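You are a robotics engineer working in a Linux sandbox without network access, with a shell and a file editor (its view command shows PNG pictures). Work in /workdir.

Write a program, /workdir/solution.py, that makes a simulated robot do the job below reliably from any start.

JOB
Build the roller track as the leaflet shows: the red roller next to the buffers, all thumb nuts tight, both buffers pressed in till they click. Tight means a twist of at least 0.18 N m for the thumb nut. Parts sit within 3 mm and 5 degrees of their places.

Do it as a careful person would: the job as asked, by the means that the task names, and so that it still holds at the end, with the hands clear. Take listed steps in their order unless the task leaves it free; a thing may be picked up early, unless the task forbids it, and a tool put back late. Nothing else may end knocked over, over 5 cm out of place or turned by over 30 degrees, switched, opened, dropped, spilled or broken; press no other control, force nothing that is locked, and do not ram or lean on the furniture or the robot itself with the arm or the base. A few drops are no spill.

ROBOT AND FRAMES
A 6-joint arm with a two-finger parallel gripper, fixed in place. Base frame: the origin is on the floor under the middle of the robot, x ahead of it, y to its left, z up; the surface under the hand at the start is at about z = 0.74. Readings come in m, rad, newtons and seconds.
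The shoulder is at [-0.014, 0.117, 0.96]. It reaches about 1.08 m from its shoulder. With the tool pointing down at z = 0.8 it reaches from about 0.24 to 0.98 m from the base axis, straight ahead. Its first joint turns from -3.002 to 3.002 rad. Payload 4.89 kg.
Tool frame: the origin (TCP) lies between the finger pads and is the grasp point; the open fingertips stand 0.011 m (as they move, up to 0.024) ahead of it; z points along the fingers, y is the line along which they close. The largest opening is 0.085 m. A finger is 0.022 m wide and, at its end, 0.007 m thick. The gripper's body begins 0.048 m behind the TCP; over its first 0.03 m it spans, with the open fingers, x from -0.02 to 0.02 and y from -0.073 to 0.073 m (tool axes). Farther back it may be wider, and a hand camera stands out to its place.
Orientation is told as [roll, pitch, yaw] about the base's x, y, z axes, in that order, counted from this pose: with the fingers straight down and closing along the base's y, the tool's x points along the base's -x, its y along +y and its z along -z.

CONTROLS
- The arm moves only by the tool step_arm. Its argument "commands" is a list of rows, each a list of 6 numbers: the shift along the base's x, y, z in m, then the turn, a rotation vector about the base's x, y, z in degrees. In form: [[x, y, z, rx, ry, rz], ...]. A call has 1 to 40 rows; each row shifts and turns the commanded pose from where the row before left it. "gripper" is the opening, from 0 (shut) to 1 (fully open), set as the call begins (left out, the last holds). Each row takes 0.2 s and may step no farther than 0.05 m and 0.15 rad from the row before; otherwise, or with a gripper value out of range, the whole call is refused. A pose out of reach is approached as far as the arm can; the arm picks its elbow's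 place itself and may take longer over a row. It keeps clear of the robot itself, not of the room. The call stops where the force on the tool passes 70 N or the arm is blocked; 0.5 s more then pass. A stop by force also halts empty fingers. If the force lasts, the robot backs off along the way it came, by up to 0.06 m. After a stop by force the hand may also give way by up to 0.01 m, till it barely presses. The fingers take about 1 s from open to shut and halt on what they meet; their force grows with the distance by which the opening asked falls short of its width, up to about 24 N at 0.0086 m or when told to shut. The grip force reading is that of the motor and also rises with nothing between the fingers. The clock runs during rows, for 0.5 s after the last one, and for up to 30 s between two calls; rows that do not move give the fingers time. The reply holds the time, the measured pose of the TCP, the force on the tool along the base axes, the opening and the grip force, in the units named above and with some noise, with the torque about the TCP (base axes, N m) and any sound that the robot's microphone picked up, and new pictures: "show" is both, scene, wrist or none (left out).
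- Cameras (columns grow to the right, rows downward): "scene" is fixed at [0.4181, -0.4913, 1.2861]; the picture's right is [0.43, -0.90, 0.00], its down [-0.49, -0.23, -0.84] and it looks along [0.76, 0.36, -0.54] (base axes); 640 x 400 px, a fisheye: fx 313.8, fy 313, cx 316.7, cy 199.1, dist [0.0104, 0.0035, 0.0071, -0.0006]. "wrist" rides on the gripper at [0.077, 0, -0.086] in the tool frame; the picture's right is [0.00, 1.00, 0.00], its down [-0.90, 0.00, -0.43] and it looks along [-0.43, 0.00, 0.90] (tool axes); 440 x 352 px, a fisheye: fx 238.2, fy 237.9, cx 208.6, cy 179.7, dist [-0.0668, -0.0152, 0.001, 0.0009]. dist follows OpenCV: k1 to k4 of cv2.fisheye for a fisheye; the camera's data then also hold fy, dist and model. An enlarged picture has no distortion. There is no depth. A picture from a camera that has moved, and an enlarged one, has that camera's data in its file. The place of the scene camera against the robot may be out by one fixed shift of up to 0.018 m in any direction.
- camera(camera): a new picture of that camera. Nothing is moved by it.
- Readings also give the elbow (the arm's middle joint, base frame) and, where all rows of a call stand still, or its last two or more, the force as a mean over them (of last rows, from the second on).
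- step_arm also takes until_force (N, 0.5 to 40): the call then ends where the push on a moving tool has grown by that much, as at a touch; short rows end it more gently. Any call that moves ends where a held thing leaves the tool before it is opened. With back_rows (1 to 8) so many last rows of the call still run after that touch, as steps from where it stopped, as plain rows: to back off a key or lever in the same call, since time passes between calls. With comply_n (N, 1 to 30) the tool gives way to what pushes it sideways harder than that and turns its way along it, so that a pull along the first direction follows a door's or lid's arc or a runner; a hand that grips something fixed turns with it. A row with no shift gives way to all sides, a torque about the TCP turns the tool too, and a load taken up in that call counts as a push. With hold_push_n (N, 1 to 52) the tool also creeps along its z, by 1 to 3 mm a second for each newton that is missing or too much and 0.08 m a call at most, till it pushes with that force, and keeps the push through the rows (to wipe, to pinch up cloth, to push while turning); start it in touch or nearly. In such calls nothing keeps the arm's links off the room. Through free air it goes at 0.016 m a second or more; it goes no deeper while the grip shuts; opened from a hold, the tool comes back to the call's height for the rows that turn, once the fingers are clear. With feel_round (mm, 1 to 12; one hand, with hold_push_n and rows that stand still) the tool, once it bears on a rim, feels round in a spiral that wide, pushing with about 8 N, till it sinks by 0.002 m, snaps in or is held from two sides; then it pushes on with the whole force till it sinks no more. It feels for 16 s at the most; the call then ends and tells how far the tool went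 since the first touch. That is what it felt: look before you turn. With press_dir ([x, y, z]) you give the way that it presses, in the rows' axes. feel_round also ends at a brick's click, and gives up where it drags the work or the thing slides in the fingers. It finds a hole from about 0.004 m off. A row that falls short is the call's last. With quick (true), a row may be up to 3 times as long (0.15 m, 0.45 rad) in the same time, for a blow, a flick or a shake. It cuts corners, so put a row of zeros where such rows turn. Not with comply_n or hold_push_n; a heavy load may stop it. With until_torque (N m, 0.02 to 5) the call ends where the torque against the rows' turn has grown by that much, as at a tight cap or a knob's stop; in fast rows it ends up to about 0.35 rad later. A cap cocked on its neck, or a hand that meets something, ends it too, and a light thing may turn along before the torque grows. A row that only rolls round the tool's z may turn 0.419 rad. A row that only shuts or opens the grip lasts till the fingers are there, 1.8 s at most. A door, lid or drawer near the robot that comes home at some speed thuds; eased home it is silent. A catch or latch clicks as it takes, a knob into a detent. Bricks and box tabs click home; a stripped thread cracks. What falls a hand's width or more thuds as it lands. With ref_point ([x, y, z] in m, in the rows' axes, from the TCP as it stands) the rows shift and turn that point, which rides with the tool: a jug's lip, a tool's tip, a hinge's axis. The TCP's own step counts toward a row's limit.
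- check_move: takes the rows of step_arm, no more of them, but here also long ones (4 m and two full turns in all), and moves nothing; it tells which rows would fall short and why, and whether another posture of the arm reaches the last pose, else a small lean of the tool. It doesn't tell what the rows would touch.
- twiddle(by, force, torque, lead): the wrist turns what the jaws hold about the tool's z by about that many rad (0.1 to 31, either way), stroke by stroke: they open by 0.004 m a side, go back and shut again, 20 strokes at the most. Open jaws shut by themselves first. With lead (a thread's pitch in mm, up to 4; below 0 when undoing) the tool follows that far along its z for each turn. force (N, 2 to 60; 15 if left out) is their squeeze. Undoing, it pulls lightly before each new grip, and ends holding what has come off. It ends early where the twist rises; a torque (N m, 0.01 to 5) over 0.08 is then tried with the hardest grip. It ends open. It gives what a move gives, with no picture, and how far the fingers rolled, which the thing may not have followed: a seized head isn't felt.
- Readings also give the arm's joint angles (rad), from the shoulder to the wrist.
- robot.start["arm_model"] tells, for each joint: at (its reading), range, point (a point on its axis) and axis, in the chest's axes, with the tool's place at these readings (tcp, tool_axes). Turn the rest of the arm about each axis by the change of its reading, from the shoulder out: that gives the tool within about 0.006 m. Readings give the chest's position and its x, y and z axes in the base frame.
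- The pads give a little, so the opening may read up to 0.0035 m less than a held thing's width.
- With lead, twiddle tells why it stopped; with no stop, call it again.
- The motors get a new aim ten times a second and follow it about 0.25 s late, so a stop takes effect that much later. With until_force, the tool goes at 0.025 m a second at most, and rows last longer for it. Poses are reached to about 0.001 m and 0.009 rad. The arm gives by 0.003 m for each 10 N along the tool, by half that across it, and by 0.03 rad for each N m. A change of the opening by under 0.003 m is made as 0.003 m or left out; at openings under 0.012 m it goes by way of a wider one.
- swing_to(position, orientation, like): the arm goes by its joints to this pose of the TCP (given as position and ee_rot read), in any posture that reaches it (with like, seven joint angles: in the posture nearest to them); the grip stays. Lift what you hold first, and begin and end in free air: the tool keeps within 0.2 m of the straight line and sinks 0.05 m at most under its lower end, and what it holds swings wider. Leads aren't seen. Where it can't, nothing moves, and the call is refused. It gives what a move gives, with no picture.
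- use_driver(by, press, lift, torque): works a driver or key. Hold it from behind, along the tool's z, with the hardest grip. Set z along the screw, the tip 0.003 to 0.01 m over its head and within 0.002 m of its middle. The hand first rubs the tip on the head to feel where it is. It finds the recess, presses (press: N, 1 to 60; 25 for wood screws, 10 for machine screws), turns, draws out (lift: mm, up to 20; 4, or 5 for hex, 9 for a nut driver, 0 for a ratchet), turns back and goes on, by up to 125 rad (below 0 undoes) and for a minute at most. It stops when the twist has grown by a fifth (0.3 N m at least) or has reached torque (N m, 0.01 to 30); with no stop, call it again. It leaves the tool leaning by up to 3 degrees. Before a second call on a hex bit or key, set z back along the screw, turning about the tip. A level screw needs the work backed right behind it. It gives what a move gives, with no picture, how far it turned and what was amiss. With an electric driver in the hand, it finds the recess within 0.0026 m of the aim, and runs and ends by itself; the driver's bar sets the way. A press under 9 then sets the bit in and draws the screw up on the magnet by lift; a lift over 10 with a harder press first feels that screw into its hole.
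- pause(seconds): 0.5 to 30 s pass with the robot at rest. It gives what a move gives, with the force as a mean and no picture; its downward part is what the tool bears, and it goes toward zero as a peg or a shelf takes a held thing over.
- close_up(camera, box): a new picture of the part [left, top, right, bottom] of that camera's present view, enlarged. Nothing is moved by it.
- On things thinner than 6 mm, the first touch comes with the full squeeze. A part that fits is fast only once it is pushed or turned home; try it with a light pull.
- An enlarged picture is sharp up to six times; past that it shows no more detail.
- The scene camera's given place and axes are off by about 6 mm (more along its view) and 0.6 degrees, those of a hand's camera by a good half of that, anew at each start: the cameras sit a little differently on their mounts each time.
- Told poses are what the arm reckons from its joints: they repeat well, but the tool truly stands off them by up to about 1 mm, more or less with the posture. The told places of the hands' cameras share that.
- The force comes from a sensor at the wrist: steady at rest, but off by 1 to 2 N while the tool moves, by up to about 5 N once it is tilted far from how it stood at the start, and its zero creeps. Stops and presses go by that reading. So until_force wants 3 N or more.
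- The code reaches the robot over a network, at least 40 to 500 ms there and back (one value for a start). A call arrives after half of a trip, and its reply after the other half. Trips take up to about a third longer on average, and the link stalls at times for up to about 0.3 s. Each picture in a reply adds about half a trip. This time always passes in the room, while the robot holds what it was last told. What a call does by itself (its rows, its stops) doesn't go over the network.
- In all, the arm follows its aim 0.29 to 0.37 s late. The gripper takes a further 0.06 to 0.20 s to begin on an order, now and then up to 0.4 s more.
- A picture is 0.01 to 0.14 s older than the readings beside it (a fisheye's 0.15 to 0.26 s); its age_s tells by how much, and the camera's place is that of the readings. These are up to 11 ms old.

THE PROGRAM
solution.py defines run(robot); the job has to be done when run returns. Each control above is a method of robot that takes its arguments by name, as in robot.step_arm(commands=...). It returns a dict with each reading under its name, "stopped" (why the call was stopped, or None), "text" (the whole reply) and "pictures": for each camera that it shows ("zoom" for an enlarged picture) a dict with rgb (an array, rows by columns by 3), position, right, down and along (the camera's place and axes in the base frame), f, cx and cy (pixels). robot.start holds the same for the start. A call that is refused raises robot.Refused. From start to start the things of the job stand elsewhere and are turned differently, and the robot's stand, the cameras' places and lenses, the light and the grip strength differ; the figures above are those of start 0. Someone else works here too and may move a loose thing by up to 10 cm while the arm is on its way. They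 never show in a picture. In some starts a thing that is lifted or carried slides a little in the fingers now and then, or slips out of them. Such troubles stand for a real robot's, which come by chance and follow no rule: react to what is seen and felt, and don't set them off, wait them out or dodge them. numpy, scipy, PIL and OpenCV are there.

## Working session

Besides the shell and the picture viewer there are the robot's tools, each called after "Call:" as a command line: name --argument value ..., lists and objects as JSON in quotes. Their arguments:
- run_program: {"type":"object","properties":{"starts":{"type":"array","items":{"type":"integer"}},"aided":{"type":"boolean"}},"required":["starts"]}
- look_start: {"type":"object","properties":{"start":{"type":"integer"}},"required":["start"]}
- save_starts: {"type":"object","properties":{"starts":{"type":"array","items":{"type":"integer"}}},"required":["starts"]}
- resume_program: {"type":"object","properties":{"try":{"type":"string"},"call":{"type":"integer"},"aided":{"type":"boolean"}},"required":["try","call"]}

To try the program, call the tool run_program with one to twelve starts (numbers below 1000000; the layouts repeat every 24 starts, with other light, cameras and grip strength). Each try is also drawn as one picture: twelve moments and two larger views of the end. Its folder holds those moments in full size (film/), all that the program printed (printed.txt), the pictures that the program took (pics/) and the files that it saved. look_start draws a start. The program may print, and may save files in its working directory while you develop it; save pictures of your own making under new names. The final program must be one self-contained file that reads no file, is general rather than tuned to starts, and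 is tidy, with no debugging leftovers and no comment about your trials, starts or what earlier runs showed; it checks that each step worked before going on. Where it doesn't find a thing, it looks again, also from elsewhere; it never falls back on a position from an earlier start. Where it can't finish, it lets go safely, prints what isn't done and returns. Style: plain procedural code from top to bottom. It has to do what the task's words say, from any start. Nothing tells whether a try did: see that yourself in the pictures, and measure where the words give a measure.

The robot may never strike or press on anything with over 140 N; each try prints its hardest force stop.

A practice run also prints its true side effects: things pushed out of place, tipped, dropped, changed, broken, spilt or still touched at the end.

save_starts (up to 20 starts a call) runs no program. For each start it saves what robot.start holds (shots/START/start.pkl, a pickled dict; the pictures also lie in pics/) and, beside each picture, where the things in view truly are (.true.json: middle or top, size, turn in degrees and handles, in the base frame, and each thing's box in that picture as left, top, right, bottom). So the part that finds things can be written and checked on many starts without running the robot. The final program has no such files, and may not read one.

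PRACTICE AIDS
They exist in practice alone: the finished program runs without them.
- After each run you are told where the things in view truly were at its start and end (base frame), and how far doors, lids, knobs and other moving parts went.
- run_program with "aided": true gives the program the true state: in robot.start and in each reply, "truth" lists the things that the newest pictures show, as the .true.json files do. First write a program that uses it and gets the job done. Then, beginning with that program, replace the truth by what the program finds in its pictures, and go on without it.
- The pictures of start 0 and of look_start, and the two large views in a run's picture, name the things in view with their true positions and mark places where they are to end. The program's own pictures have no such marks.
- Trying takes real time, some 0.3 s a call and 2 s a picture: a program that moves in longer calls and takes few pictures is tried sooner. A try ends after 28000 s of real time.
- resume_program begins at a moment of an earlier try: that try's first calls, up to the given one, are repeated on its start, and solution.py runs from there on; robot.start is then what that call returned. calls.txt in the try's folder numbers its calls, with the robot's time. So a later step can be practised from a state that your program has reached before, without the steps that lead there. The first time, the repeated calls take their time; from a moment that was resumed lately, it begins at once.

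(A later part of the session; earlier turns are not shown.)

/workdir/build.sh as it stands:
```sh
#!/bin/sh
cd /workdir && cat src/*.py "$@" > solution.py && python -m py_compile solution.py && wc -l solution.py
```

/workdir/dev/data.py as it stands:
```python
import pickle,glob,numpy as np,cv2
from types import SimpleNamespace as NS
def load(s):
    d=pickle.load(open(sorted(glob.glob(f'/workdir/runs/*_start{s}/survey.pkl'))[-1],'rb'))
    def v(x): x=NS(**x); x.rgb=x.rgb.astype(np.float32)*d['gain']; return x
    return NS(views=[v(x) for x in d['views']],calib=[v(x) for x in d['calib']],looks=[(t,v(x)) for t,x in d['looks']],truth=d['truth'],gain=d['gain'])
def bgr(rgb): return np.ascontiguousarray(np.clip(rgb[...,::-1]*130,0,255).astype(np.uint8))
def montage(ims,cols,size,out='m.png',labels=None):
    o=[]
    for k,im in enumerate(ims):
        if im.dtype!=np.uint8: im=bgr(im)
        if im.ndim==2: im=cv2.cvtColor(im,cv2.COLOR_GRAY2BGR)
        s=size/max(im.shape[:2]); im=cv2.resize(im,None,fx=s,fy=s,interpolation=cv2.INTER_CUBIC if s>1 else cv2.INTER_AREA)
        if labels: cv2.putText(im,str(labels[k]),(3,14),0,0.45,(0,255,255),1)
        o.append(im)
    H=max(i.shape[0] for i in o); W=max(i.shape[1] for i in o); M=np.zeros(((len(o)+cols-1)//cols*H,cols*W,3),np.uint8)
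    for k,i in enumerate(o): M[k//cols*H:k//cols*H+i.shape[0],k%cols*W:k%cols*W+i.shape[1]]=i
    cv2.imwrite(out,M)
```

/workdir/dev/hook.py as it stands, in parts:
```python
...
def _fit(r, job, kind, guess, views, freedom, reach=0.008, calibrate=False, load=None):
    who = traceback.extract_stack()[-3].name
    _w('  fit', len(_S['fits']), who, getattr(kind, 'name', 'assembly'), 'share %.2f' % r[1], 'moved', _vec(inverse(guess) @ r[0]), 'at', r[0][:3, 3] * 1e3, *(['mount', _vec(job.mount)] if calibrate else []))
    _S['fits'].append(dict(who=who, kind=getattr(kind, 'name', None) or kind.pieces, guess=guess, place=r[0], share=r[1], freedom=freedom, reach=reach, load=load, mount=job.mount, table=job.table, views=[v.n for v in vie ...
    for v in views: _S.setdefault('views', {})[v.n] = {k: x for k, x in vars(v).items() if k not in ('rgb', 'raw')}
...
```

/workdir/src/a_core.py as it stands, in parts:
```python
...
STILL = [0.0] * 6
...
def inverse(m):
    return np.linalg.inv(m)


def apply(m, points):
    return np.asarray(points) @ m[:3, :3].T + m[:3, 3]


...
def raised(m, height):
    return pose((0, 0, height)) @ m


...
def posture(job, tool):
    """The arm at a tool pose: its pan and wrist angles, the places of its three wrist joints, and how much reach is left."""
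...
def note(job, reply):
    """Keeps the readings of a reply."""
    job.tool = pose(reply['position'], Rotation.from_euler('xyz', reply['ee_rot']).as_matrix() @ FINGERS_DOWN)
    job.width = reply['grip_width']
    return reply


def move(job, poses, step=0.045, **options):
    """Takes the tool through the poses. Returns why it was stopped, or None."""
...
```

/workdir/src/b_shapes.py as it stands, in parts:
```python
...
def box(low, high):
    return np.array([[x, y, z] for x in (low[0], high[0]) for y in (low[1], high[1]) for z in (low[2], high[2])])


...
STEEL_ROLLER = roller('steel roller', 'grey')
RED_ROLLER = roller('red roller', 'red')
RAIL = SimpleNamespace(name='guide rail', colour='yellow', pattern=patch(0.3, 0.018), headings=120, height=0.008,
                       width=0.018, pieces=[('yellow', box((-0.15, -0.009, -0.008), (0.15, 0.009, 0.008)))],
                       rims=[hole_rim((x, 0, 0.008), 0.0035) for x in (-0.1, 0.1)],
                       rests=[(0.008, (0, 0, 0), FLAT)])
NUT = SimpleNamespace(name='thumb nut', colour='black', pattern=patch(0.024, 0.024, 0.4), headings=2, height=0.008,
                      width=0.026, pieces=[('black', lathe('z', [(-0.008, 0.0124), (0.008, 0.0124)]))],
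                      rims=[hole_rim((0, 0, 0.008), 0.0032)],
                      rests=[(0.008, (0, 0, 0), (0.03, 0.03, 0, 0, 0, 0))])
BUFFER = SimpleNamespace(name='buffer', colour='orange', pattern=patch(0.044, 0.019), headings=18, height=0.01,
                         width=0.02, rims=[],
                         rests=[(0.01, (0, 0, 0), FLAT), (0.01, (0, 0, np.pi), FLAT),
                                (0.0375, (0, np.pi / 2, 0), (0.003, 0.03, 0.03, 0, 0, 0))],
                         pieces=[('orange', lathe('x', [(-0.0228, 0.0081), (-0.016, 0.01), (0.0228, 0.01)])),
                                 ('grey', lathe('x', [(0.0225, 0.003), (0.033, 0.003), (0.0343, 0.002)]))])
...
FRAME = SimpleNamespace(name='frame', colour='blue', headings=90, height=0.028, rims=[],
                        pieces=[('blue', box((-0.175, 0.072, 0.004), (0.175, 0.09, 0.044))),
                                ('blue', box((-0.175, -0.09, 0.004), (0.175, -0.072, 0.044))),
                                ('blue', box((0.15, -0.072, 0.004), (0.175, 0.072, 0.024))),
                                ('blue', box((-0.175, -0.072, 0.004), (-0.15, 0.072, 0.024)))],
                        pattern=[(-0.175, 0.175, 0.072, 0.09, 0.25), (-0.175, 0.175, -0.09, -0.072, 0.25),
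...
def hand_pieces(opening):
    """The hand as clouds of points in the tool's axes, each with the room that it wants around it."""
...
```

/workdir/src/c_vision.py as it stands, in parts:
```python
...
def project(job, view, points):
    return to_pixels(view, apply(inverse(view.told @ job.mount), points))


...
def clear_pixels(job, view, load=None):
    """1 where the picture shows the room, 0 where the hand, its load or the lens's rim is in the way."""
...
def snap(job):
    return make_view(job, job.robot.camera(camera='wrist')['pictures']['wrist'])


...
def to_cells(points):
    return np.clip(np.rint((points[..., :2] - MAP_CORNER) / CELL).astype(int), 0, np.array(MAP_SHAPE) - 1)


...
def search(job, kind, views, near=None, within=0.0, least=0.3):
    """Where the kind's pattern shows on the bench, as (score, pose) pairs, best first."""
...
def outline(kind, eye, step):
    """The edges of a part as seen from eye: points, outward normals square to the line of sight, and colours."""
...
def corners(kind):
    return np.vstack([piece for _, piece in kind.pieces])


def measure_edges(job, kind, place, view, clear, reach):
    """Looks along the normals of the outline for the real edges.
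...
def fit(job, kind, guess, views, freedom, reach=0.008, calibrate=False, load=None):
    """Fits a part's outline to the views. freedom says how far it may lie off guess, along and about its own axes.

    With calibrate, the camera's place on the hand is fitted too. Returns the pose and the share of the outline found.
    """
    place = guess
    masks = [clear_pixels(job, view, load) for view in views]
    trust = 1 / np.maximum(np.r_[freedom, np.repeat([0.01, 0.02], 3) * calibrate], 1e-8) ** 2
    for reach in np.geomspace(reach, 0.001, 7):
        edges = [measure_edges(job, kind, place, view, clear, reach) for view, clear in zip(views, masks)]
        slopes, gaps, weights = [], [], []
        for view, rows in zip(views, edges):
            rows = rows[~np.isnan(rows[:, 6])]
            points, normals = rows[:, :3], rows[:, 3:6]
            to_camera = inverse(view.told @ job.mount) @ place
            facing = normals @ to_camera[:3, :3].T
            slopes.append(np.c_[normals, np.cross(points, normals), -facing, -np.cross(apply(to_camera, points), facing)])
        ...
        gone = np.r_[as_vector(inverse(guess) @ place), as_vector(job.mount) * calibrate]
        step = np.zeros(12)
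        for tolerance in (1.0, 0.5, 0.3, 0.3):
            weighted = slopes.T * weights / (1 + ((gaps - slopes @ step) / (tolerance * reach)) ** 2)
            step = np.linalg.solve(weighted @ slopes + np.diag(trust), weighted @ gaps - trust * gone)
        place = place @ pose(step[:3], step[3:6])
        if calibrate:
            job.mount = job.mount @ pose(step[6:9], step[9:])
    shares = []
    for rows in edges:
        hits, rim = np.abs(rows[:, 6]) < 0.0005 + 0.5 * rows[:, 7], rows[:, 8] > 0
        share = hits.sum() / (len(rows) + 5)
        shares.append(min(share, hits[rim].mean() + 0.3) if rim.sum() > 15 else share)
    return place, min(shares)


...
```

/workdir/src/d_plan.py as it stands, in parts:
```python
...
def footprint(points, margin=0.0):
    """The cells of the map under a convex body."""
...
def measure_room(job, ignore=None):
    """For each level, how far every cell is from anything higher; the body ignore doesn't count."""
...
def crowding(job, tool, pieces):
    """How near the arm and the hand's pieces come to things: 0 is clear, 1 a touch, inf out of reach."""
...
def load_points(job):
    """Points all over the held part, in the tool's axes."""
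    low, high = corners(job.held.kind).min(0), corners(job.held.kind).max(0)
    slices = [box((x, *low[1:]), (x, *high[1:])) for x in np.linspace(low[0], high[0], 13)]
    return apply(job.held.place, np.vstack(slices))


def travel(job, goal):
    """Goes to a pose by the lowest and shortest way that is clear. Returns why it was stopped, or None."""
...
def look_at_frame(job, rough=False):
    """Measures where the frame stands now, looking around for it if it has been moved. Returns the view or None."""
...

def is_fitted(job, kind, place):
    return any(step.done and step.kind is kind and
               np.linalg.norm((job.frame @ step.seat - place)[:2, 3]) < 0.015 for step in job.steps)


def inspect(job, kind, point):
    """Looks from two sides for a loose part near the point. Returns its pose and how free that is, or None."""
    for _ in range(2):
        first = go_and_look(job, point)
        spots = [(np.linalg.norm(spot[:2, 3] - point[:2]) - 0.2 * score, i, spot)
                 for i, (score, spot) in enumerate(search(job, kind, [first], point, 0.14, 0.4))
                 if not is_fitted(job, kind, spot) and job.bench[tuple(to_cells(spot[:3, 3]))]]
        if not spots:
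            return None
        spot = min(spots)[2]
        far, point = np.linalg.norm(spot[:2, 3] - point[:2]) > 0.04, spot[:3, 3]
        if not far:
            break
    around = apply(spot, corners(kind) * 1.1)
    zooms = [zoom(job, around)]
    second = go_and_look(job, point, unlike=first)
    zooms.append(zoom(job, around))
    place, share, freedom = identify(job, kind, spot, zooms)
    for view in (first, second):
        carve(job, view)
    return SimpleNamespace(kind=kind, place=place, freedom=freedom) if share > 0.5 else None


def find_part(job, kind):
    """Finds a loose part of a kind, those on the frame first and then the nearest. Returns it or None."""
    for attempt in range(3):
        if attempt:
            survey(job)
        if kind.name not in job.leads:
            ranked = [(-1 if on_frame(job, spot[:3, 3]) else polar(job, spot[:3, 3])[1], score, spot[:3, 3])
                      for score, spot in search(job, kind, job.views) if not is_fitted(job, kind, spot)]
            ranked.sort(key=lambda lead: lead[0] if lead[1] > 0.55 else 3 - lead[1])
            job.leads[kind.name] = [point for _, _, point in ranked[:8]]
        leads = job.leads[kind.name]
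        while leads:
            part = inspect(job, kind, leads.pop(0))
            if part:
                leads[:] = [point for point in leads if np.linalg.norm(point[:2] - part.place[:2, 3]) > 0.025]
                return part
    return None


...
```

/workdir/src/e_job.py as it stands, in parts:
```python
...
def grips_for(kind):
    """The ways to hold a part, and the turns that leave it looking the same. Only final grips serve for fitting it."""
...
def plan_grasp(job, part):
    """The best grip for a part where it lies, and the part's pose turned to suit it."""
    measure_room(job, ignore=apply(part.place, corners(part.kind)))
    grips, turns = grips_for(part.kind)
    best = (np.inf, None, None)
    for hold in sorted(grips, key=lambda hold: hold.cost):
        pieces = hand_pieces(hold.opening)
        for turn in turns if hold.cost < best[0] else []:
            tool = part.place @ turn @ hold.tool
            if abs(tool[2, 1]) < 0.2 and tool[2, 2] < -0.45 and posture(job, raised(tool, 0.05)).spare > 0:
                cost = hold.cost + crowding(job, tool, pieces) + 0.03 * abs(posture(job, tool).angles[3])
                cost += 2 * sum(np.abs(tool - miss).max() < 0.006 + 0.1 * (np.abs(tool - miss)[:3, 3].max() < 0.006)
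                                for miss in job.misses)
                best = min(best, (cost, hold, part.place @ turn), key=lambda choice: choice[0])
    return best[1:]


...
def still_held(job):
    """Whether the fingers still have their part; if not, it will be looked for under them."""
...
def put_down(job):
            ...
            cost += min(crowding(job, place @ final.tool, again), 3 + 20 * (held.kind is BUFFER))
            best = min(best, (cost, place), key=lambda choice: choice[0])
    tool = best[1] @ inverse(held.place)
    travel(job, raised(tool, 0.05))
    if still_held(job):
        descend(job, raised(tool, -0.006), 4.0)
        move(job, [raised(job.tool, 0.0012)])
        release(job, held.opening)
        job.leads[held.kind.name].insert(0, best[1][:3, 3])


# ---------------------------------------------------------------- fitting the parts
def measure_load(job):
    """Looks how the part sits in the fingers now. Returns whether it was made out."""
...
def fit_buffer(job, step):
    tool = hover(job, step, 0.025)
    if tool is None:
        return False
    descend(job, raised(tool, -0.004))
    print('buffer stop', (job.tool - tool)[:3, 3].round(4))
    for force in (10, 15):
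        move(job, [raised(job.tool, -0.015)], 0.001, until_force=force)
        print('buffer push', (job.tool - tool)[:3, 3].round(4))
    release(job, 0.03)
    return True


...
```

```bash
cd /workdir && ls runs/017_start0/pics | head -20; cat >> dev/lib.py <<'E'
import pickle,os
from PIL import Image
def rundir(r):
    g=glob.glob('/workdir/runs/%s*'%r); return g[0]
def loadrun(r):
    d=rundir(r); R=NS(**pickle.load(open(d+'/dev.pkl','rb'))); R.dir=d; R.cache={}
    R.files=sorted(glob.glob(d+'/pics/*.png'))
    return R
def getview(R,n):
    if n not in R.cache:
        f=[x for x in R.files if int(os.path.basename(x).split('_')[0])==n and 'scene' not in x][0]
        raw=np.asarray(Image.open(f).convert('RGB'))
        R.cache[n]=NS(**R.views[n],raw=raw,rgb=cv2.GaussianBlur(raw.astype(np.float32),(0,0),0.6)*R.gain)
    return R.cache[n]
KINDS={k.name:k for k in (STEEL_ROLLER,RED_ROLLER,RAIL,NUT,BUFFER,FRAME)}
def getfit(R,i):
    F=NS(**R.fits[i]); F.kind=KINDS[F.kind] if isinstance(F.kind,str) else NS(pieces=F.kind,rims=[])
    F.job=NS(mount=F.mount,table=F.table,shoulder=np.array([-0.014,0.117,0.96]),gain=R.gain,bench=R.bench); F.views=[getview(R,n) for n in F.views]
    return F
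def drawfit(F,place=None,reach=0.001,size=420):
    ims=[]
    for view in F.views:
        scale=size/view.rgb.shape[0]
        im=cv2.resize(bgr(view.rgb),None,fx=scale,fy=scale,interpolation=cv2.INTER_CUBIC); clear=clear_pixels(F.job,view,F.load)
        for c in cv2.findContours(cv2.resize((clear<0.5).astype(np.uint8),None,fx=scale,fy=scale),cv2.RETR_LIST,cv2.CHAIN_APPROX_NONE)[0]: cv2.polylines(im,[c],True,(255,0,255))
        p=F.place if place is None else place
        rows=measure_edges(F.job,F.kind,p,view,clear,reach)
        if len(rows):
          for r,u in zip(rows,project(F.job,view,apply(p,rows[:,:3]))):
            cv2.circle(im,tuple(np.rint((u+.5)*scale-.5).astype(int).tolist()),1,(255,0,0) if np.isnan(r[6]) else (0,255,255) if abs(r[6])<0.0005+.5*r[7] else (0,0,255),-1)
        ims.append(im)
    return ims
def sheet(ims,out='/tmp/o.png',cols=3):
    h=max(i.shape[0] for i in ims); w=max(i.shape[1] for i in ims); rows=(len(ims)+cols-1)//cols
    S=np.zeros((rows*h,cols*w,3),np.uint8)
    for k,i in enumerate(ims): S[k//cols*h:k//cols*h+i.shape[0],k%cols*w:k%cols*w+i.shape[1]]=i
    cv2.imwrite(out,S)
E
cat > dev/show.py <<'E'
exec(open('/workdir/dev/lib.py').read())
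ims=[]
for a in sys.argv[2:]:
    if ':' in a: R=loadrun(a.split(':')[0]); a=a.split(':')[1]
    F=getfit(R,int(a))
    for im in drawfit(F):
        cv2.putText(im,'%s %s %.2f'%(a,F.who,F.share),(4,14),0,0.5,(255,255,255),1); ims.append(im)
sheet(ims,cols=int(sys.argv[1]))
E
python dev/show.py 3 017:3 5 80 74
```

```text
000_scene.json
000_scene.png
000_wrist.json
000_wrist.png
001_wrist.json
001_wrist.png
002_wrist.json
002_wrist.png
004_wrist.json
004_wrist.png
007_wrist.json
007_wrist.png
010_wrist.json
010_wrist.png
012_wrist.json
012_wrist.png
015_wrist.json
015_wrist.png
017_wrist.json
017_wrist.pngTraceback (most recent call last):
  File "/workdir/dev/show.py", line 5, in <module>
    F=getfit(R,int(a))
  File "<string>", line 36, in getfit
  File "<string>", line 29, in getview
IndexError: list index out of range
```

View /tmp/o.png

```text
The path /tmp/o.png does not exist. Please provide a valid path.
```

```bash
cd /workdir && ls runs/017_start0/pics | grep png | sed -n 14,34p | tr '\n' ' '; sed -n 1,48p runs/017_start0/calls.txt | cut -c1-60 | tr '\n' ';'; python - <<'E'
import pickle
R=pickle.load(open('/workdir/runs/017_start0/dev.pkl','rb')); print(sorted(R['views'])[:20])
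E
```

```text
027_wrist.png 030_wrist.png 033_wrist.png 035_wrist.png 038_wrist.png 041_wrist.png 043_wrist.png 046_wrist.png 049_wrist.png 050_zoom.png 053_wrist.png 054_zoom.png 056_wrist.png 057_zoom.png 060_wrist.png 061_zoom.png 064_wrist.png 065_zoom.png 068_wrist.png 069_zoom.png 072_wrist.png 1 0.3 s camera;2 1.2 s camera;3 4.6 s step_arm;4 5.2 s camera;5 7.9 s step_arm;6 8.5 s camera;7 11.1 s step_arm;8 11.6 s camera;9 14.3 s step_arm;10 14.8 s camera;11 17.7 s step_arm;12 18.1 s camera;13 21.3 s step_arm;14 21.7 s camera;15 24.9 s step_arm;16 25.4 s camera;17 28.5 s step_arm;18 28.9 s camera;19 32.0 s step_arm;20 32.5 s camera;21 35.6 s step_arm;22 36.0 s camera;23 39.3 s step_arm;24 39.8 s camera;25 58.8 s step_arm;26 59.2 s camera;27 62.9 s step_arm;28 63.4 s camera;29 67.1 s step_arm;30 67.5 s camera;31 73.3 s step_arm;32 73.7 s camera;33 78.2 s step_arm;34 78.7 s camera;35 81.6 s step_arm;36 82.0 s camera;37 96.3 s step_arm;38 96.8 s camera;39 97.5 s close_up;40 102.1 s step_arm;41 102.8 s camera;42 103.5 s close_up;43 106.8 s step_arm;44 107.3 s camera;45 108.1 s close_up;46 112.8 s step_arm;47 113.2 s camera;48 113.9 s close_up;[26, 28, 30, 32, 34, 36, 39, 42, 45, 48, 51, 54, 57, 60, 63, 72, 73, 80, 81, 84]
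```

```bash
cd /workdir && python - <<'E'
p='dev/lib.py'; s=open(p).read()
s=s.replace("""    R.files=sorted(glob.glob(d+'/pics/*.png'))
""","""    files=sorted([f for f in glob.glob(d+'/pics/*.png') if not os.path.basename(f).startswith('000')],key=lambda f:int(os.path.basename(f).split('_')[0]))
    calls=[int(l.split()[0]) for l in open(d+'/calls.txt') if l.split()[3] in('camera','close_up')]
    R.files=dict(zip(calls,files)); assert len(calls)==len(files),(len(calls),len(files))
""").replace("""f=[x for x in R.files if int(os.path.basename(x).split('_')[0])==n and 'scene' not in x][0]""","f=R.files[n]")
open(p,'w').write(s)
E
python dev/show.py 3 017:3 5 80 74
```

```text
(no output)
```

View /tmp/o.png

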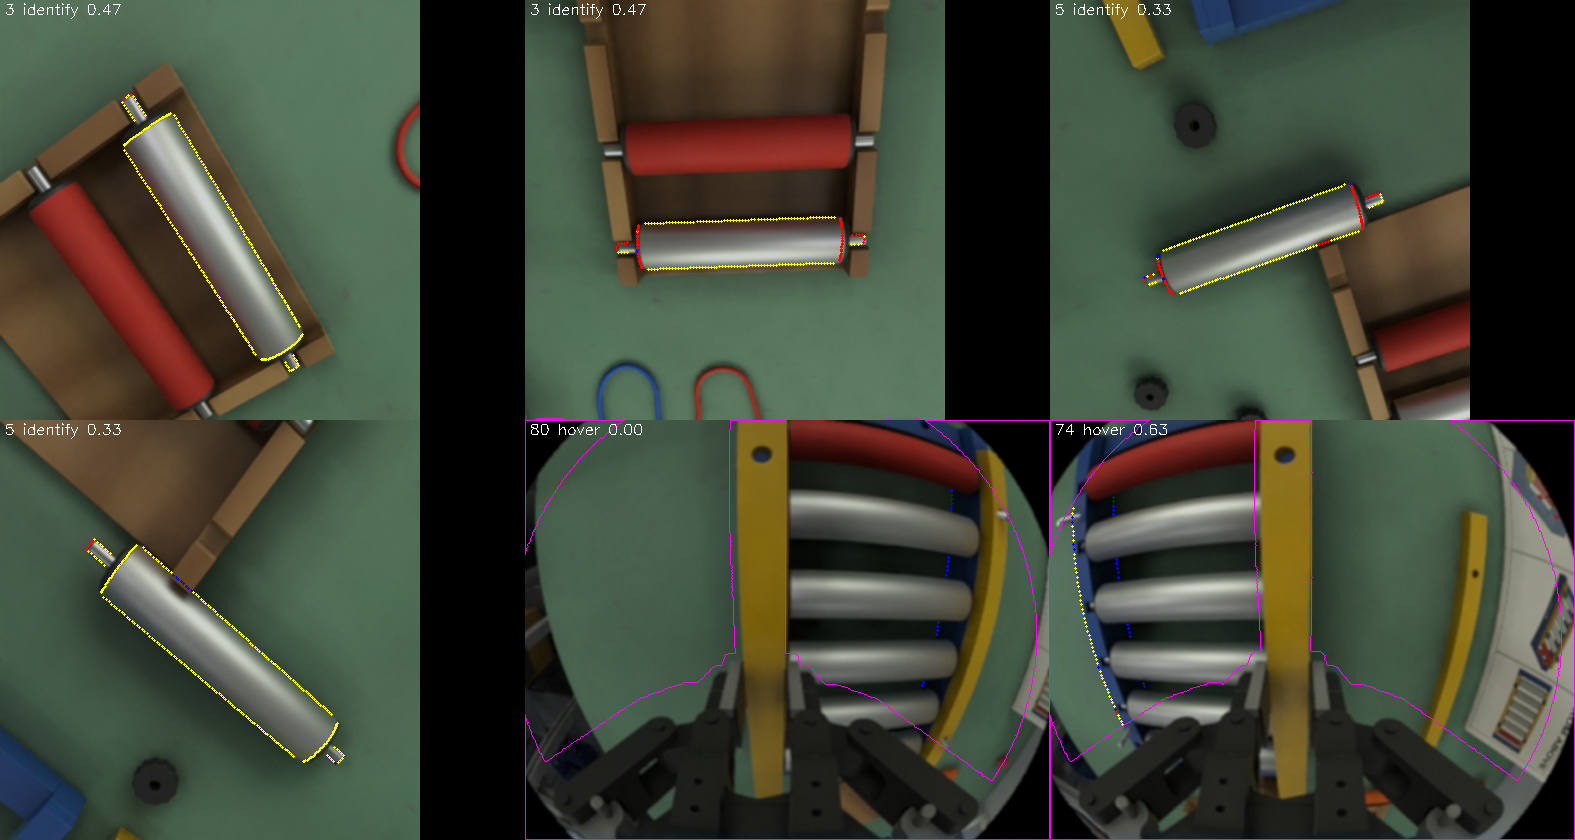

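```bash
cd /workdir && cat > dev/hmap.py <<'E'
exec(open('/workdir/dev/lib.py').read())
ims=[]
for r in sys.argv[1:]:
    R=loadrun(r); h=R.heights.astype(np.float32)
    im=cv2.applyColorMap(np.clip(np.sqrt(h/0.3)*255,0,255).astype(np.uint8),cv2.COLORMAP_TURBO)
    for c in cv2.findContours(R.bench.astype(np.uint8),cv2.RETR_LIST,cv2.CHAIN_APPROX_NONE)[0]: cv2.polylines(im,[c],True,(255,255,255))
    ims.append(cv2.resize(im[::-1,::-1][40:460,100:820],None,fx=1.6,fy=1.6,interpolation=cv2.INTER_NEAREST))
sheet(ims,cols=1)
E
python dev/hmap.py 017
```

```text
(no output)
```

View /tmp/o.png

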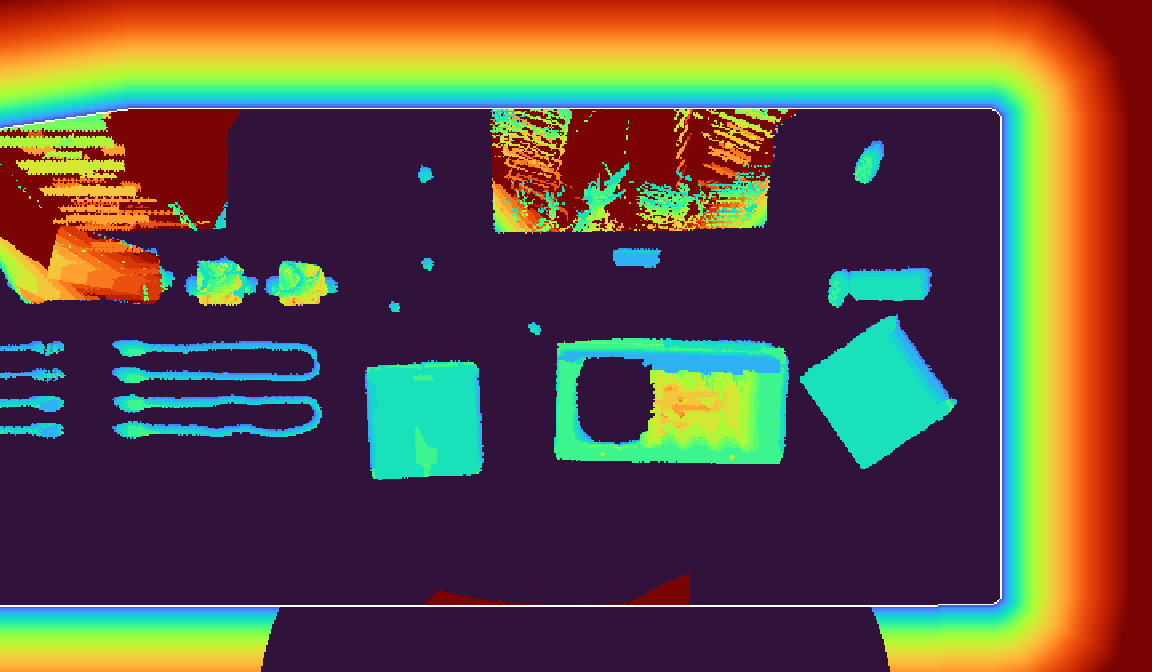

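```bash
cd /workdir && cat > dev/ed.py <<'E'
def sub(f,a,b,n=1):
    p='/workdir/src/'+[x for x in __import__('os').listdir('/workdir/src') if x.startswith(f)][0]; s=open(p).read()
    assert s.count(a)>=1,('missing',a[:60]); assert n==0 or s.count(a)==n,('count',s.count(a),a[:60])
    open(p,'w').write(s.replace(a,b))
def func(f,name,new):
    import re
    p='/workdir/src/'+[x for x in __import__('os').listdir('/workdir/src') if x.startswith(f)][0]; s=open(p).read()
    m=re.search(r'^def %s\(.*?(?=^\n\n|\Z)'%name,s,re.S|re.M); assert m,name
    open(p,'w').write(s[:m.start()]+new.strip('\n')+'\n'+s[m.end():])
E
python - <<'E'
exec(open('/workdir/dev/ed.py').read())
sub('c',"np.geomspace(reach, 0.001, 7)","np.geomspace(reach, 0.0015, 6)")
sub('c',"""    shares = []
    for rows in edges:
        hits, rim = np.abs(rows[:, 6]) < 0.0005 + 0.5 * rows[:, 7], rows[:, 8] > 0
        share = hits.sum() / (len(rows) + 5)
        shares.append(min(share, hits[rim].mean() + 0.3) if rim.sum() > 15 else share)
    return place, min(shares)
""",'''    return place, min(share_found(rows) for rows in edges)


def share_found(edges):
    """The share of an outline that a view bears out, allowing for a small error in the camera's told place."""
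    normals, gaps, rim = edges[:, 3:6], edges[:, 6], edges[:, 8] > 0
    seen = ~np.isnan(gaps)
    shift = np.linalg.solve(normals[seen].T @ normals[seen] + 3 * np.eye(3), normals[seen].T @ gaps[seen])
    hits = np.abs(gaps - normals @ shift) < 0.0005 + 0.5 * edges[:, 7]
    share = hits.sum() / (len(edges) + 5)
    return min(share, hits[rim].mean() + 0.3) if rim.sum() > 15 else share
''')
func('d','assembly','''
def assembly(job, parts_count=False):
    """The frame with the parts that sit in it. Unless they count too, these only hide some of its outline."""
    bodies = [(step.seat, *step.kind.pieces[0]) for step in job.steps if step.done]
    fitted = [(colour if parts_count else None, apply(seat, body)) for seat, colour, body in bodies]
    return SimpleNamespace(pieces=FRAME.pieces + fitted, rims=[])
''')
sub('e',"""    measure_room(job, ignore=apply(part.place, corners(part.kind)))
""","""    in_cradle = part.kind in ROLLERS and np.abs(apply(part.place, AXLE_ENDS)[:, 2] - job.table - CRADLE_Z).max() < 0.005
    measure_room(job, ignore=apply(part.place, CRADLE_BAY if in_cradle else corners(part.kind)))
""")
sub('b',"""RAIL = SimpleNamespace(""","""ROLLERS = (STEEL_ROLLER, RED_ROLLER)
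AXLE_ENDS = np.array([[-0.083, 0, 0], [0.083, 0, 0]])
CRADLE_Z, CRADLE_BAY = 0.026, box((-0.066, -0.038, 0), (0.066, 0.038, 0))
RAIL = SimpleNamespace(""")
func('e','hover','''
def frame_in_place(job, seat):
    """Whether the view past the held part shows the frame where it was."""
    place, share = fit(job, assembly(job, parts_count=True), job.frame, [snap(job)], (0.003, 0.003, 0, 0, 0, 0.01),
                       0.004, load=load_points(job))
    return share > 0.35 and np.linalg.norm(((place - job.frame) @ seat)[:2, 3]) < 0.002


def hover(job, step, height):
    """Brings the held part over its seat and measures it there. Returns the tool's pose for seating it, or None."""
    held = job.held
    for measured in (False, True):
        measure_room(job)
        pieces = hand_pieces(job.width + 0.008)
        choices = []
        for turn in grips_for(step.kind)[1]:
            tool = job.frame @ step.seat @ turn @ inverse(held.place)
            arm = posture(job, tool)
            cost = crowding(job, tool, pieces) + 0.05 * abs(arm.angles[3] - posture(job, job.tool).angles[3])
            choices.append((cost + 10 * (arm.spare < 0.03), len(choices), step.seat @ turn, tool))
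        _, _, seat, tool = min(choices)
        travel(job, raised(tool, height + 0.025))
        move(job, [raised(tool, height)], 0.01, until_force=8.0)
        if not still_held(job):
            return None
        if measured or frame_in_place(job, seat):
            return job.frame @ seat @ inverse(held.place) if measure_load(job) else None
        move(job, [raised(job.tool, 0.03)])
        if not look_at_frame(job):
            return None
''')
sub('e',"""        job.leads[held.kind.name].insert(0, best[1][:3, 3])
""","""        job.leads[held.kind.name].insert(0, best[1][:3, 3])
        job.heights[footprint(apply(best[1], corners(held.kind)))] = 2 * height
""")
sub('d',"""                      for score, spot in search(job, kind, job.views) if not is_fitted(job, kind, spot)]""",
"""                      for score, spot in search(job, kind, job.views) if may_be_loose(job, kind, spot)]""")
sub('d',"""                 if not is_fitted(job, kind, spot) and job.bench[tuple(to_cells(spot[:3, 3]))]]""","""                 if may_be_loose(job, kind, spot)]""")
func('d','is_fitted','''
def may_be_loose(job, kind, place):
    """Whether a find is on the bench, and neither a drawing on the leaflet nor a part that is already fitted."""
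    if job.leaflet is not None and (np.abs(apply(inverse(job.leaflet), place[:3, 3])[:2]) < (0.21, 0.097)).all():
        return False
    seats = [job.frame @ step.seat for step in job.steps if step.done and step.kind is kind]
    return job.bench[tuple(to_cells(place[:3, 3]))] and all(np.linalg.norm((seat - place)[:2, 3]) > 0.015 for seat in seats)
''')
sub('e',"""    for force in (10, 15):
        move(job, [raised(job.tool, -0.015)], 0.001, until_force=force)
        print('buffer push', (job.tool - tool)[:3, 3].round(4))
""","""    for force in (5, 5, 5, 5, 5, 5):
        reply = note(job, job.robot.step_arm(commands=[[0, 0, -0.001, 0, 0, 0]] * 3 + [STILL] * 3, until_force=force))
        print('buffer push', (job.tool - tool)[:3, 3].round(4), reply['contact_force'], reply['torque'], reply['text'][-150:] if 'click' in reply['text'] else '')
        if reply['contact_force'][2] > 35:
            break
""")
E
./build.sh dev/hook.py; cat > dev/refit.py <<'E'
exec(open('/workdir/dev/lib.py').read())
R=loadrun(sys.argv[1])
for i,f in enumerate(R.fits):
    if f['who'] in sys.argv[2].split(','):
        F=getfit(R,i); p,s=fit(F.job,F.kind,F.guess,F.views,F.freedom,F.reach,load=F.load)
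        print(i,F.who,getattr(F.kind,'name',''),'%.2f -> %.2f'%(F.share,s),p[:3,3]*1e3)
E
python dev/refit.py 017 identify | awk 'NR%2==1' | head -32
```

```text
1183 solution.py
3 identify steel roller 0.47 -> 0.94 [539.12 294.38 765.33]
5 identify steel roller 0.33 -> 0.91 [666.44 140.39 756.61]
7 identify steel roller 0.37 -> 0.88 [ 549.08 -422.05  766.46]
9 identify steel roller 0.44 -> 0.90 [ 583.46 -471.1   766.66]
16 identify steel roller 0.35 -> 0.90 [ 617.89 -520.6   766.45]
18 identify steel roller 0.32 -> 0.32 [818.45 763.69 768.16]
20 identify steel roller 0.41 -> 0.44 [ 855.51 -229.59  754.6 ]
22 identify steel roller 0.43 -> 0.45 [851.4   58.13 744.54]
24 identify steel roller 0.96 -> 0.95 [538.52 294.87 767.91]
31 identify steel roller 0.54 -> 0.91 [666.38 140.5  756.73]
38 identify steel roller 0.85 -> 0.94 [ 548.86 -420.87  767.93]
45 identify steel roller 0.90 -> 0.95 [ 617.76 -519.58  767.36]
48 identify steel roller 0.46 -> 0.91 [ 390.82 -519.49  753.89]
50 identify steel roller 0.33 -> 0.28 [ 857.05 -234.41  724.45]
52 identify steel roller 0.24 -> 0.24 [849.51  61.39 727.98]
54 identify steel roller 0.12 -> 0.13 [753.79 530.55 766.89]
56 identify steel roller 0.26 -> 0.27 [810.31 760.7  768.58]
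58 identify steel roller 0.89 -> 0.90 [ 391.32 -518.54  754.85]
65 identify red roller 0.95 -> 0.96 [542.07 235.3  767.04]
72 identify guide rail 0.68 -> 0.64 [ 713.69 -125.56  747.88]
84 identify guide rail 0.91 -> 0.96 [ 391.72 -430.73  747.88]
96 identify guide rail 0.92 -> 0.96 [ 390.91 -490.27  747.88]
108 identify guide rail 0.92 -> 0.97 [ 390.58 -489.67  747.88]
120 identify guide rail 0.93 -> 0.97 [ 389.95 -489.82  747.88]
```

Call:
run_program --starts '[0,1,5,7]'

```text
start 0: the program ran to its end; ended at 1217 s after 573 calls; force stops 0; side effects: none; picture: runs/018_start0/film.png
truly, at the start (base frame, m): track frame middle [0.567, -0.148, 0.775], turned 88.0 degrees; steel roller middle [0.538, 0.294, 0.766], turned -87.0 degrees; steel roller middle [0.665, 0.14, 0.755], turned -88.0 degrees; steel roller middle [0.548, -0.422, 0.766], turned -55.0 degrees; steel roller middle [0.582, -0.471, 0.766], turned -55.0 degrees; steel roller middle [0.616, -0.521, 0.766], turned -55.0 degrees; red roller middle [0.541, 0.234, 0.766], turned -87.0 degrees; guide rail middle [0.712, -0.127, 0.748], turned -84.0 degrees; guide rail middle [0.792, -0.214, 0.748], turned -91.0 degrees; thumb nut middle [0.683, 0.062, 0.748], turned -62.0 degrees; thumb nut middle [0.923, 0.233, 0.748], turned -17.0 degrees; thumb nut middle [0.782, 0.228, 0.748], turned 23.0 degrees; thumb nut middle [0.716, 0.277, 0.748], turned 157.0 degrees; rubber buffer middle [0.748, -0.411, 0.75], turned 172.0 degrees; rubber buffer middle [0.934, -0.456, 0.75], turned -22.0 degrees; red lead middle [0.548, 0.529, 0.743]
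truly, at the end (base frame, m): track frame middle [0.567, -0.148, 0.775], turned 88.0 degrees; steel roller middle [0.563, -0.273, 0.776], turned -92.0 degrees; steel roller middle [0.564, -0.222, 0.776], turned -92.0 degrees; steel roller middle [0.566, -0.172, 0.776], turned 88.0 degrees; steel roller middle [0.567, -0.123, 0.776], turned -92.0 degrees; steel roller middle [0.569, -0.072, 0.776], turned -92.0 degrees; red roller middle [0.57, -0.022, 0.776], turned 88.0 degrees; guide rail middle [0.648, -0.15, 0.792], turned -92.0 degrees; guide rail middle [0.486, -0.145, 0.792], turned -91.0 degrees; thumb nut middle [0.62, -0.25, 0.786], turned 88.0 degrees; thumb nut middle [0.741, 0.021, 0.748], turned 2.0 degrees; thumb nut middle [0.602, -0.2, 0.768], turned -2.0 degrees; thumb nut middle [0.602, -0.193, 0.748], turned -121.0 degrees; rubber buffer middle [0.748, -0.411, 0.75], turned 172.0 degrees; rubber buffer middle [0.934, -0.456, 0.75], turned -22.0 degrees; leaflet middle [0.934, -0.086, 0.873], turned -89.0 degrees
truly, parts that move: label remover bottle trigger turns from 0 (shut) to 20 (open) degrees: -0 at the start, -0 to -0 on the way, -0 at the end
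Not done: thumb nut, thumb nut, thumb nut, thumb nut, buffer, buffer

start 1: the program ran to its end; ended at 1586 s after 697 calls; force stops 0; side effects: none; picture: runs/018_start1/film.png
truly, at the start (base frame, m): track frame middle [0.584, -0.201, 0.775], turned 23.0 degrees; steel roller middle [0.65, 0.339, 0.755], turned -105.0 degrees; steel roller middle [0.634, 0.095, 0.758], turned -161.0 degrees; steel roller middle [0.661, -0.47, 0.766], turned -90.0 degrees; steel roller middle [0.661, -0.53, 0.766], turned -90.0 degrees; steel roller middle [0.664, -0.659, 0.755], turned -112.0 degrees; red roller middle [0.661, 0.225, 0.766], turned -90.0 degrees; guide rail middle [0.801, -0.235, 0.748], turned -90.0 degrees; guide rail middle [0.858, -0.096, 0.748], turned -88.0 degrees; thumb nut middle [0.86, 0.165, 0.748], turned -174.0 degrees; thumb nut middle [0.865, 0.228, 0.748], turned 120.0 degrees; thumb nut middle [0.86, 0.276, 0.748], turned -179.0 degrees; thumb nut middle [0.837, 0.374, 0.748], turned -115.0 degrees; rubber buffer middle [0.862, -0.501, 0.75], turned -137.0 degrees; rubber buffer middle [0.848, -0.586, 0.75], turned 97.0 degrees
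truly, at the end (base frame, m): track frame middle [0.584, -0.201, 0.775], turned 23.0 degrees; steel roller middle [0.515, -0.231, 0.776], turned 23.0 degrees; steel roller middle [0.469, -0.249, 0.776], turned -157.0 degrees; steel roller middle [0.561, -0.211, 0.776], turned -157.0 degrees; steel roller middle [0.607, -0.191, 0.776], turned 23.0 degrees; steel roller middle [0.653, -0.171, 0.776], turned 23.0 degrees; red roller middle [0.7, -0.154, 0.776], turned 23.0 degrees; guide rail middle [0.553, -0.127, 0.792], turned 22.0 degrees; guide rail middle [0.615, -0.276, 0.792], turned 22.0 degrees; thumb nut middle [0.523, -0.314, 0.808], turned -39.0 degrees; thumb nut middle [0.417, 0.068, 0.748], turned -10.0 degrees; thumb nut middle [0.718, -0.339, 0.748], turned -166.0 degrees; rubber buffer middle [0.862, -0.501, 0.75], turned -137.0 degrees; rubber buffer middle [0.848, -0.586, 0.75], turned 97.0 degrees; buffer block middle [0.801, -0.49, 0.747], turned -90.0 degrees; roller cradle middle [0.661, -0.53, 0.755], turned -90.0 degrees
truly, parts that move: label remover bottle trigger turns from 0 (shut) to 20 (open) degrees: -0 at the start, -0 to -0 on the way, -0 at the end; barcode scanner trigger turns from 0 (shut) to 12 (open) degrees: -0 at the start, -0 to -0 on the way, -0 at the end; paper lid turns from 0 (shut) to 100 (open) degrees: -0 at the start, -0 to -0 on the way, -0 at the end
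Not done: thumb nut, thumb nut, thumb nut, thumb nut, buffer, buffer

start 5: the program ran to its end; ended at 1026 s after 638 calls; force stops 0; side effects: none; picture: runs/018_start5/film.png
truly, at the start (base frame, m): track frame middle [0.525, -0.165, 0.775], turned 141.0 degrees; steel roller middle [0.616, 0.278, 0.766], turned -85.0 degrees; steel roller middle [0.611, 0.117, 0.759], turned -40.0 degrees; steel roller middle [0.526, -0.393, 0.766], turned -95.0 degrees; steel roller middle [0.52, -0.453, 0.766], turned -95.0 degrees; steel roller middle [0.64, -0.606, 0.755], turned -98.0 degrees; red roller middle [0.622, 0.219, 0.766], turned -85.0 degrees; guide rail middle [0.759, -0.214, 0.748], turned -89.0 degrees; guide rail middle [0.8, -0.239, 0.748], turned -90.0 degrees; thumb nut middle [0.755, 0.158, 0.748], turned 6.0 degrees; thumb nut middle [0.795, 0.282, 0.748], turned -177.0 degrees; thumb nut middle [0.585, 0.376, 0.748], turned -151.0 degrees; rubber buffer middle [0.692, -0.433, 0.75], turned -83.0 degrees; rubber buffer middle [0.864, -0.377, 0.75], turned -148.0 degrees; red lead middle [0.548, 0.529, 0.743]; blue lead middle [0.633, 0.529, 0.743]
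truly, at the end (base frame, m): track frame middle [0.525, -0.165, 0.775], turned 141.0 degrees; steel roller middle [0.545, -0.179, 0.776], turned 141.0 degrees; steel roller middle [0.622, -0.243, 0.776], turned -39.0 degrees; steel roller middle [0.583, -0.212, 0.776], turned -38.0 degrees; steel roller middle [0.505, -0.149, 0.776], turned -38.0 degrees; steel roller middle [0.466, -0.119, 0.776], turned -39.0 degrees; red roller middle [0.428, -0.086, 0.776], turned 141.0 degrees; guide rail middle [0.575, -0.101, 0.792], turned -38.0 degrees; guide rail middle [0.474, -0.228, 0.792], turned -39.0 degrees; thumb nut middle [0.584, -0.168, 0.785], turned 50.0 degrees; thumb nut middle [0.696, -0.076, 0.748], turned -16.0 degrees; rubber buffer middle [0.692, -0.433, 0.75], turned -83.0 degrees; rubber buffer middle [0.864, -0.377, 0.75], turned -148.0 degrees; leaflet middle [0.937, -0.116, 0.873], turned -93.0 degrees; roller cradle middle [0.622, 0.219, 0.755], turned -85.0 degrees; roller cradle middle [0.52, -0.453, 0.755], turned -95.0 degrees
truly, parts that move: label remover bottle trigger turns from 0 (shut) to 20 (open) degrees: -0 at the start, -0 to -0 on the way, -0 at the end; paper lid turns from 0 (shut) to 100 (open) degrees: -0 at the start, -0 to -0 on the way, -0 at the end
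Not done: thumb nut, thumb nut, thumb nut, thumb nut, buffer, buffer

start 7: the program ran to its end; ended at 1164 s after 649 calls; force stops 0; side effects: none; picture: runs/018_start7/film.png
truly, at the start (base frame, m): track frame middle [0.594, -0.246, 0.775], turned -58.0 degrees; steel roller middle [0.662, 0.227, 0.766], turned -96.0 degrees; steel roller middle [0.649, 0.108, 0.766], turned -96.0 degrees; steel roller middle [0.608, -0.538, 0.766], turned -91.0 degrees; steel roller middle [0.607, -0.598, 0.766], turned -91.0 degrees; steel roller middle [0.676, -0.703, 0.755], turned 84.0 degrees; red roller middle [0.655, 0.167, 0.766], turned -96.0 degrees; guide rail middle [0.798, -0.307, 0.748], turned -87.0 degrees; guide rail middle [0.859, -0.199, 0.748], turned -84.0 degrees; thumb nut middle [0.809, 0.013, 0.748], turned 7.0 degrees; thumb nut middle [0.826, 0.137, 0.748], turned 129.0 degrees; thumb nut middle [0.669, 0.298, 0.748], turned 162.0 degrees; thumb nut middle [0.832, 0.268, 0.748], turned -13.0 degrees; rubber buffer middle [0.92, -0.472, 0.75], turned -15.0 degrees; rubber buffer middle [0.912, -0.55, 0.75], turned -120.0 degrees; red lead middle [0.598, 0.479, 0.743]
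truly, at the end (base frame, m): track frame middle [0.594, -0.246, 0.775], turned -58.0 degrees; steel roller middle [0.554, -0.183, 0.776], turned -58.0 degrees; steel roller middle [0.528, -0.139, 0.776], turned 122.0 degrees; steel roller middle [0.581, -0.225, 0.776], turned 122.0 degrees; steel roller middle [0.609, -0.266, 0.776], turned 122.0 degrees; steel roller middle [0.635, -0.309, 0.776], turned -58.0 degrees; red roller middle [0.661, -0.351, 0.776], turned -58.0 degrees; guide rail middle [0.526, -0.29, 0.792], turned -58.0 degrees; guide rail middle [0.663, -0.203, 0.792], turned 122.0 degrees; thumb nut middle [0.49, -0.193, 0.786], turned -61.0 degrees; thumb nut middle [0.751, -0.131, 0.748], turned 49.0 degrees; thumb nut middle [0.57, -0.414, 0.753], turned -39.0 degrees; rubber buffer middle [0.92, -0.472, 0.75], turned -15.0 degrees; rubber buffer middle [0.912, -0.55, 0.75], turned -120.0 degrees; leaflet middle [0.998, -0.083, 0.873], turned -90.0 degrees; roller cradle middle [0.655, 0.167, 0.755], turned -96.0 degrees
truly, parts that move: label remover bottle trigger turns from 0 (shut) to 20 (open) degrees: -0 at the start, -0 to -0 on the way, -0 at the end; paper lid turns from 0 (shut) to 100 (open) degrees: -0 at the start, -0 to -0 on the way, -0 at the end
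Not done: thumb nut, thumb nut, thumb nut, thumb nut, buffer, buffer
```

```bash
cd /workdir; grep -n -A62 "STEP guide rail" runs/018_start0/log.txt | awk '/search thumb/{f=1} f' | cut -c1-250 | sed 's/the force on the tool changed by as much as was asked; the commanded pose now lies on the row.s line, as far along as the tool got/FORCE/' | head -50
```

```text
138- 535.5 c245   search thumb nut 12 0.68@0.785,0.230 0.68@0.718,0.280 0.65@0.685,0.065 0.60@0.925,0.233 0.51@0.595,0.140 0.45@0.747,0.380 0.42@0.947,0.038 0.39@0.757,0.640
139- 541.3 c247   search thumb nut 1 0.79@0.685,0.063
140- 546.1 c251   fit 57 identify thumb nut share 0.72 moved [-0.59  1.26  0.    0.   -0.    0.  ] at [684.41  63.76 747.93]
141- 546.1 c251   grasp cost 0.00 crowd 0.00 open 40 final True tilt 0 r 0.628 spare 0.301 [ 0.    0.   18.48  0.    0.    0.  ]
142- 552.5 c254   fit 58 pick thumb nut share 0.62 moved [-0.29 -0.16 -0.   -0.   -0.   -0.  ] at [684.17  63.53 747.93]
143- 560.3 c257   descend False off [0.03 0.67 0.09] [-0.23 -0.17  0.1 ]
144- 564.4 c259  pick thumb nut True 0.0249
145- 570.0 c262   fit 59 frame_in_place assembly share 0.91 moved [ 0.2  -1.32  0.   -0.    0.   -0.05] at [ 568.47 -146.82  739.93]
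146- 570.0 c263   fit 60 measure_load thumb nut share 0.78 moved [ 6.22  0.48 -6.97  0.   -0.83  0.  ] at [ 651.18 -250.59  831.46]
147- 577.4 c266   descend False off [-0.33  0.49  1.25] [-0.   -0.14  0.11]
148- 582.0 c269   fit 61 look_at_frame assembly share 0.78 moved [-0.15 -0.1   0.    0.   -0.   -0.04] at [ 567.24 -147.14  739.93]
149- 587.5 c272   fit 62 frame_in_place assembly share 0.80 moved [ 0.46 -1.25  0.   -0.    0.   -0.01] at [ 568.51 -146.72  739.93]
150- 587.5 c273   fit 63 measure_load thumb nut share 0.78 moved [ 0.94  0.08 -1.01  0.   -0.46  0.  ] at [ 646.18 -249.69  838.02]
151- 595.1 c276   descend False off [-0.42  0.42  0.09] [-0.12 -0.14  0.29]
152- 599.6 c279   fit 64 look_at_frame assembly share 0.79 moved [-0.06  0.05  0.    0.    0.   -0.04] at [ 567.2  -147.21  739.93]
153- 605.2 c282   fit 65 frame_in_place assembly share 0.79 moved [ 0.21 -0.76  0.   -0.    0.    0.03] at [ 567.97 -147.02  739.93]
154- 605.2 c283   fit 66 measure_load thumb nut share 0.78 moved [-0.2  -0.21  0.22 -0.   -0.41  0.  ] at [ 644.25 -249.92  838.57]
155- 612.8 c286   descend False off [0.1  0.14 0.77] [ 0.17 -0.15  0.14]
156- 617.2 c289   fit 67 look_at_frame assembly share 0.80 moved [ 0.26  0.08  0.    0.   -0.    0.04] at [ 567.13 -146.94  739.93]
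157- 617.2 c289  lower_home False
158- 628.1 c293   descend False off [ 0.39 -0.16 -0.73] [-0.4   0.08 -0.12]
159- 633.3 c296  put_down None
160- 635.6 c298   search thumb nut 1 0.78@0.743,-0.070 0.42@0.858,-0.022
161- 640.6 c302   fit 68 identify thumb nut share 0.68 moved [ 1.16  0.2   0.   -0.   -0.   -0.  ] at [743.66 -69.8  747.93]
162- 640.6 c302   grasp cost 0.00 crowd 0.00 open 40 final True tilt 0 r 0.687 spare 0.240 [ 0.    0.   18.48  0.    0.    0.  ]
163- 647.6 c305   fit 69 pick thumb nut share 0.61 moved [ 0.23  0.41 -0.    0.   -0.   -0.  ] at [743.99 -69.46 747.93]
164- 655.3 c308   descend False off [-0.09 -0.04 -0.21] [ 0.29 -0.11  0.3 ]
165- 659.3 c310  pick thumb nut True 0.0256
166- 664.3 c313   fit 70 frame_in_place assembly share 0.92 moved [-0.02 -1.45  0.   -0.    0.   -0.01] at [ 568.58 -147.01  739.93]
167- 664.3 c314   fit 71 measure_load thumb nut share 0.69 moved [ 5.78  0.64 -7.05  0.   -0.51  0.  ] at [ 650.42 -252.13  831.82]
168- 671.8 c317   descend False off [-0.18 -0.46  1.5 ] [-0.17 -0.51 -0.31]
169- 671.8 c317  lower_home True
170- 693.9 c318    reply the grip shut on nothing {'fingers rolled': 2.618, 'strokes': 2} [] [0.6396, -0.2485, 0.8337] [0.9, -0.5, 1.1] 0.0
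171- 702.1 c322   search thumb nut 1 0.79@0.785,0.228 0.79@0.718,0.278 0.48@0.750,0.380 0.41@0.772,0.405
172- 706.8 c326   fit 72 identify thumb nut share 0.77 moved [-0.55  1.05  0.    0.   -0.    0.  ] at [716.95 278.55 747.93]
173- 706.8 c326   grasp cost 0.00 crowd 0.00 open 40 final True tilt 0 r 0.714 spare 0.213 [ 0.    0.   18.48  0.    0.    0.  ]
174- 713.0 c329   fit 73 pick thumb nut share 0.60 moved [ 0.44 -0.13 -0.   -0.   -0.   -0.  ] at [717.41 278.54 747.93]
175- 720.7 c332   descend False off [ 0.19 -0.24  0.09] [-0.11 -0.11  0.22]
176- 724.6 c334  pick thumb nut True 0.0253
177- 731.5 c337   fit 74 frame_in_place assembly share 0.89 moved [ 0.1  -1.62  0.   -0.    0.    0.03] at [ 568.75 -146.9   739.93]
178- 731.5 c338   fit 75 measure_load thumb nut share 0.70 moved [ 6.35  0.91 -7.22  0.   -0.65  0.  ] at [ 650.17 -252.12  831.51]
179- 738.8 c341    reply stopped in row 5: FORCE {} [] [0.6399, -0.2472, 0.8365] [1.1, 0.6, 1.6] 0.0253
180- 738.8 c341   descend True off [ 0.52 -0.08  1.21] [0.29 0.15 0.09]
181- 743.5 c344   fit 76 look_at_frame assembly share 0.79 moved [-0.29 -0.08  0.    0.    0.    0.07] at [ 567.19 -147.23  739.93]
182- 750.8 c347   fit 77 frame_in_place assembly share 0.78 moved [ 0.17 -1.11  0.   -0.    0.   -0.04] at [ 568.3  -147.1   739.93]
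183- 750.8 c348   fit 78 measure_load thumb nut share 0.79 moved [ 0.34 -0.67 -0.79 -0.   -0.49  0.  ] at [ 645.54 -250.38  836.27]
184- 758.3 c351   descend False off [ 0.36 -0.28  0.46] [-0.28  0.07 -0.15]
185- 762.8 c354   fit 79 look_at_frame assembly share 0.81 moved [ 0.17  0.25  0.    0.   -0.   -0.08] at [ 566.95 -147.06  739.93]
186- 768.6 c357   fit 80 frame_in_place assembly share 0.78 moved [ 0.12 -1.01  0.   -0.    0.    0.06] at [ 567.96 -146.97  739.93]
187- 768.6 c358   fit 81 measure_load thumb nut share 0.80 moved [ 0.2  -0.08  0.1   0.   -0.38  0.  ] at [ 645.31 -249.36  838.44]
```

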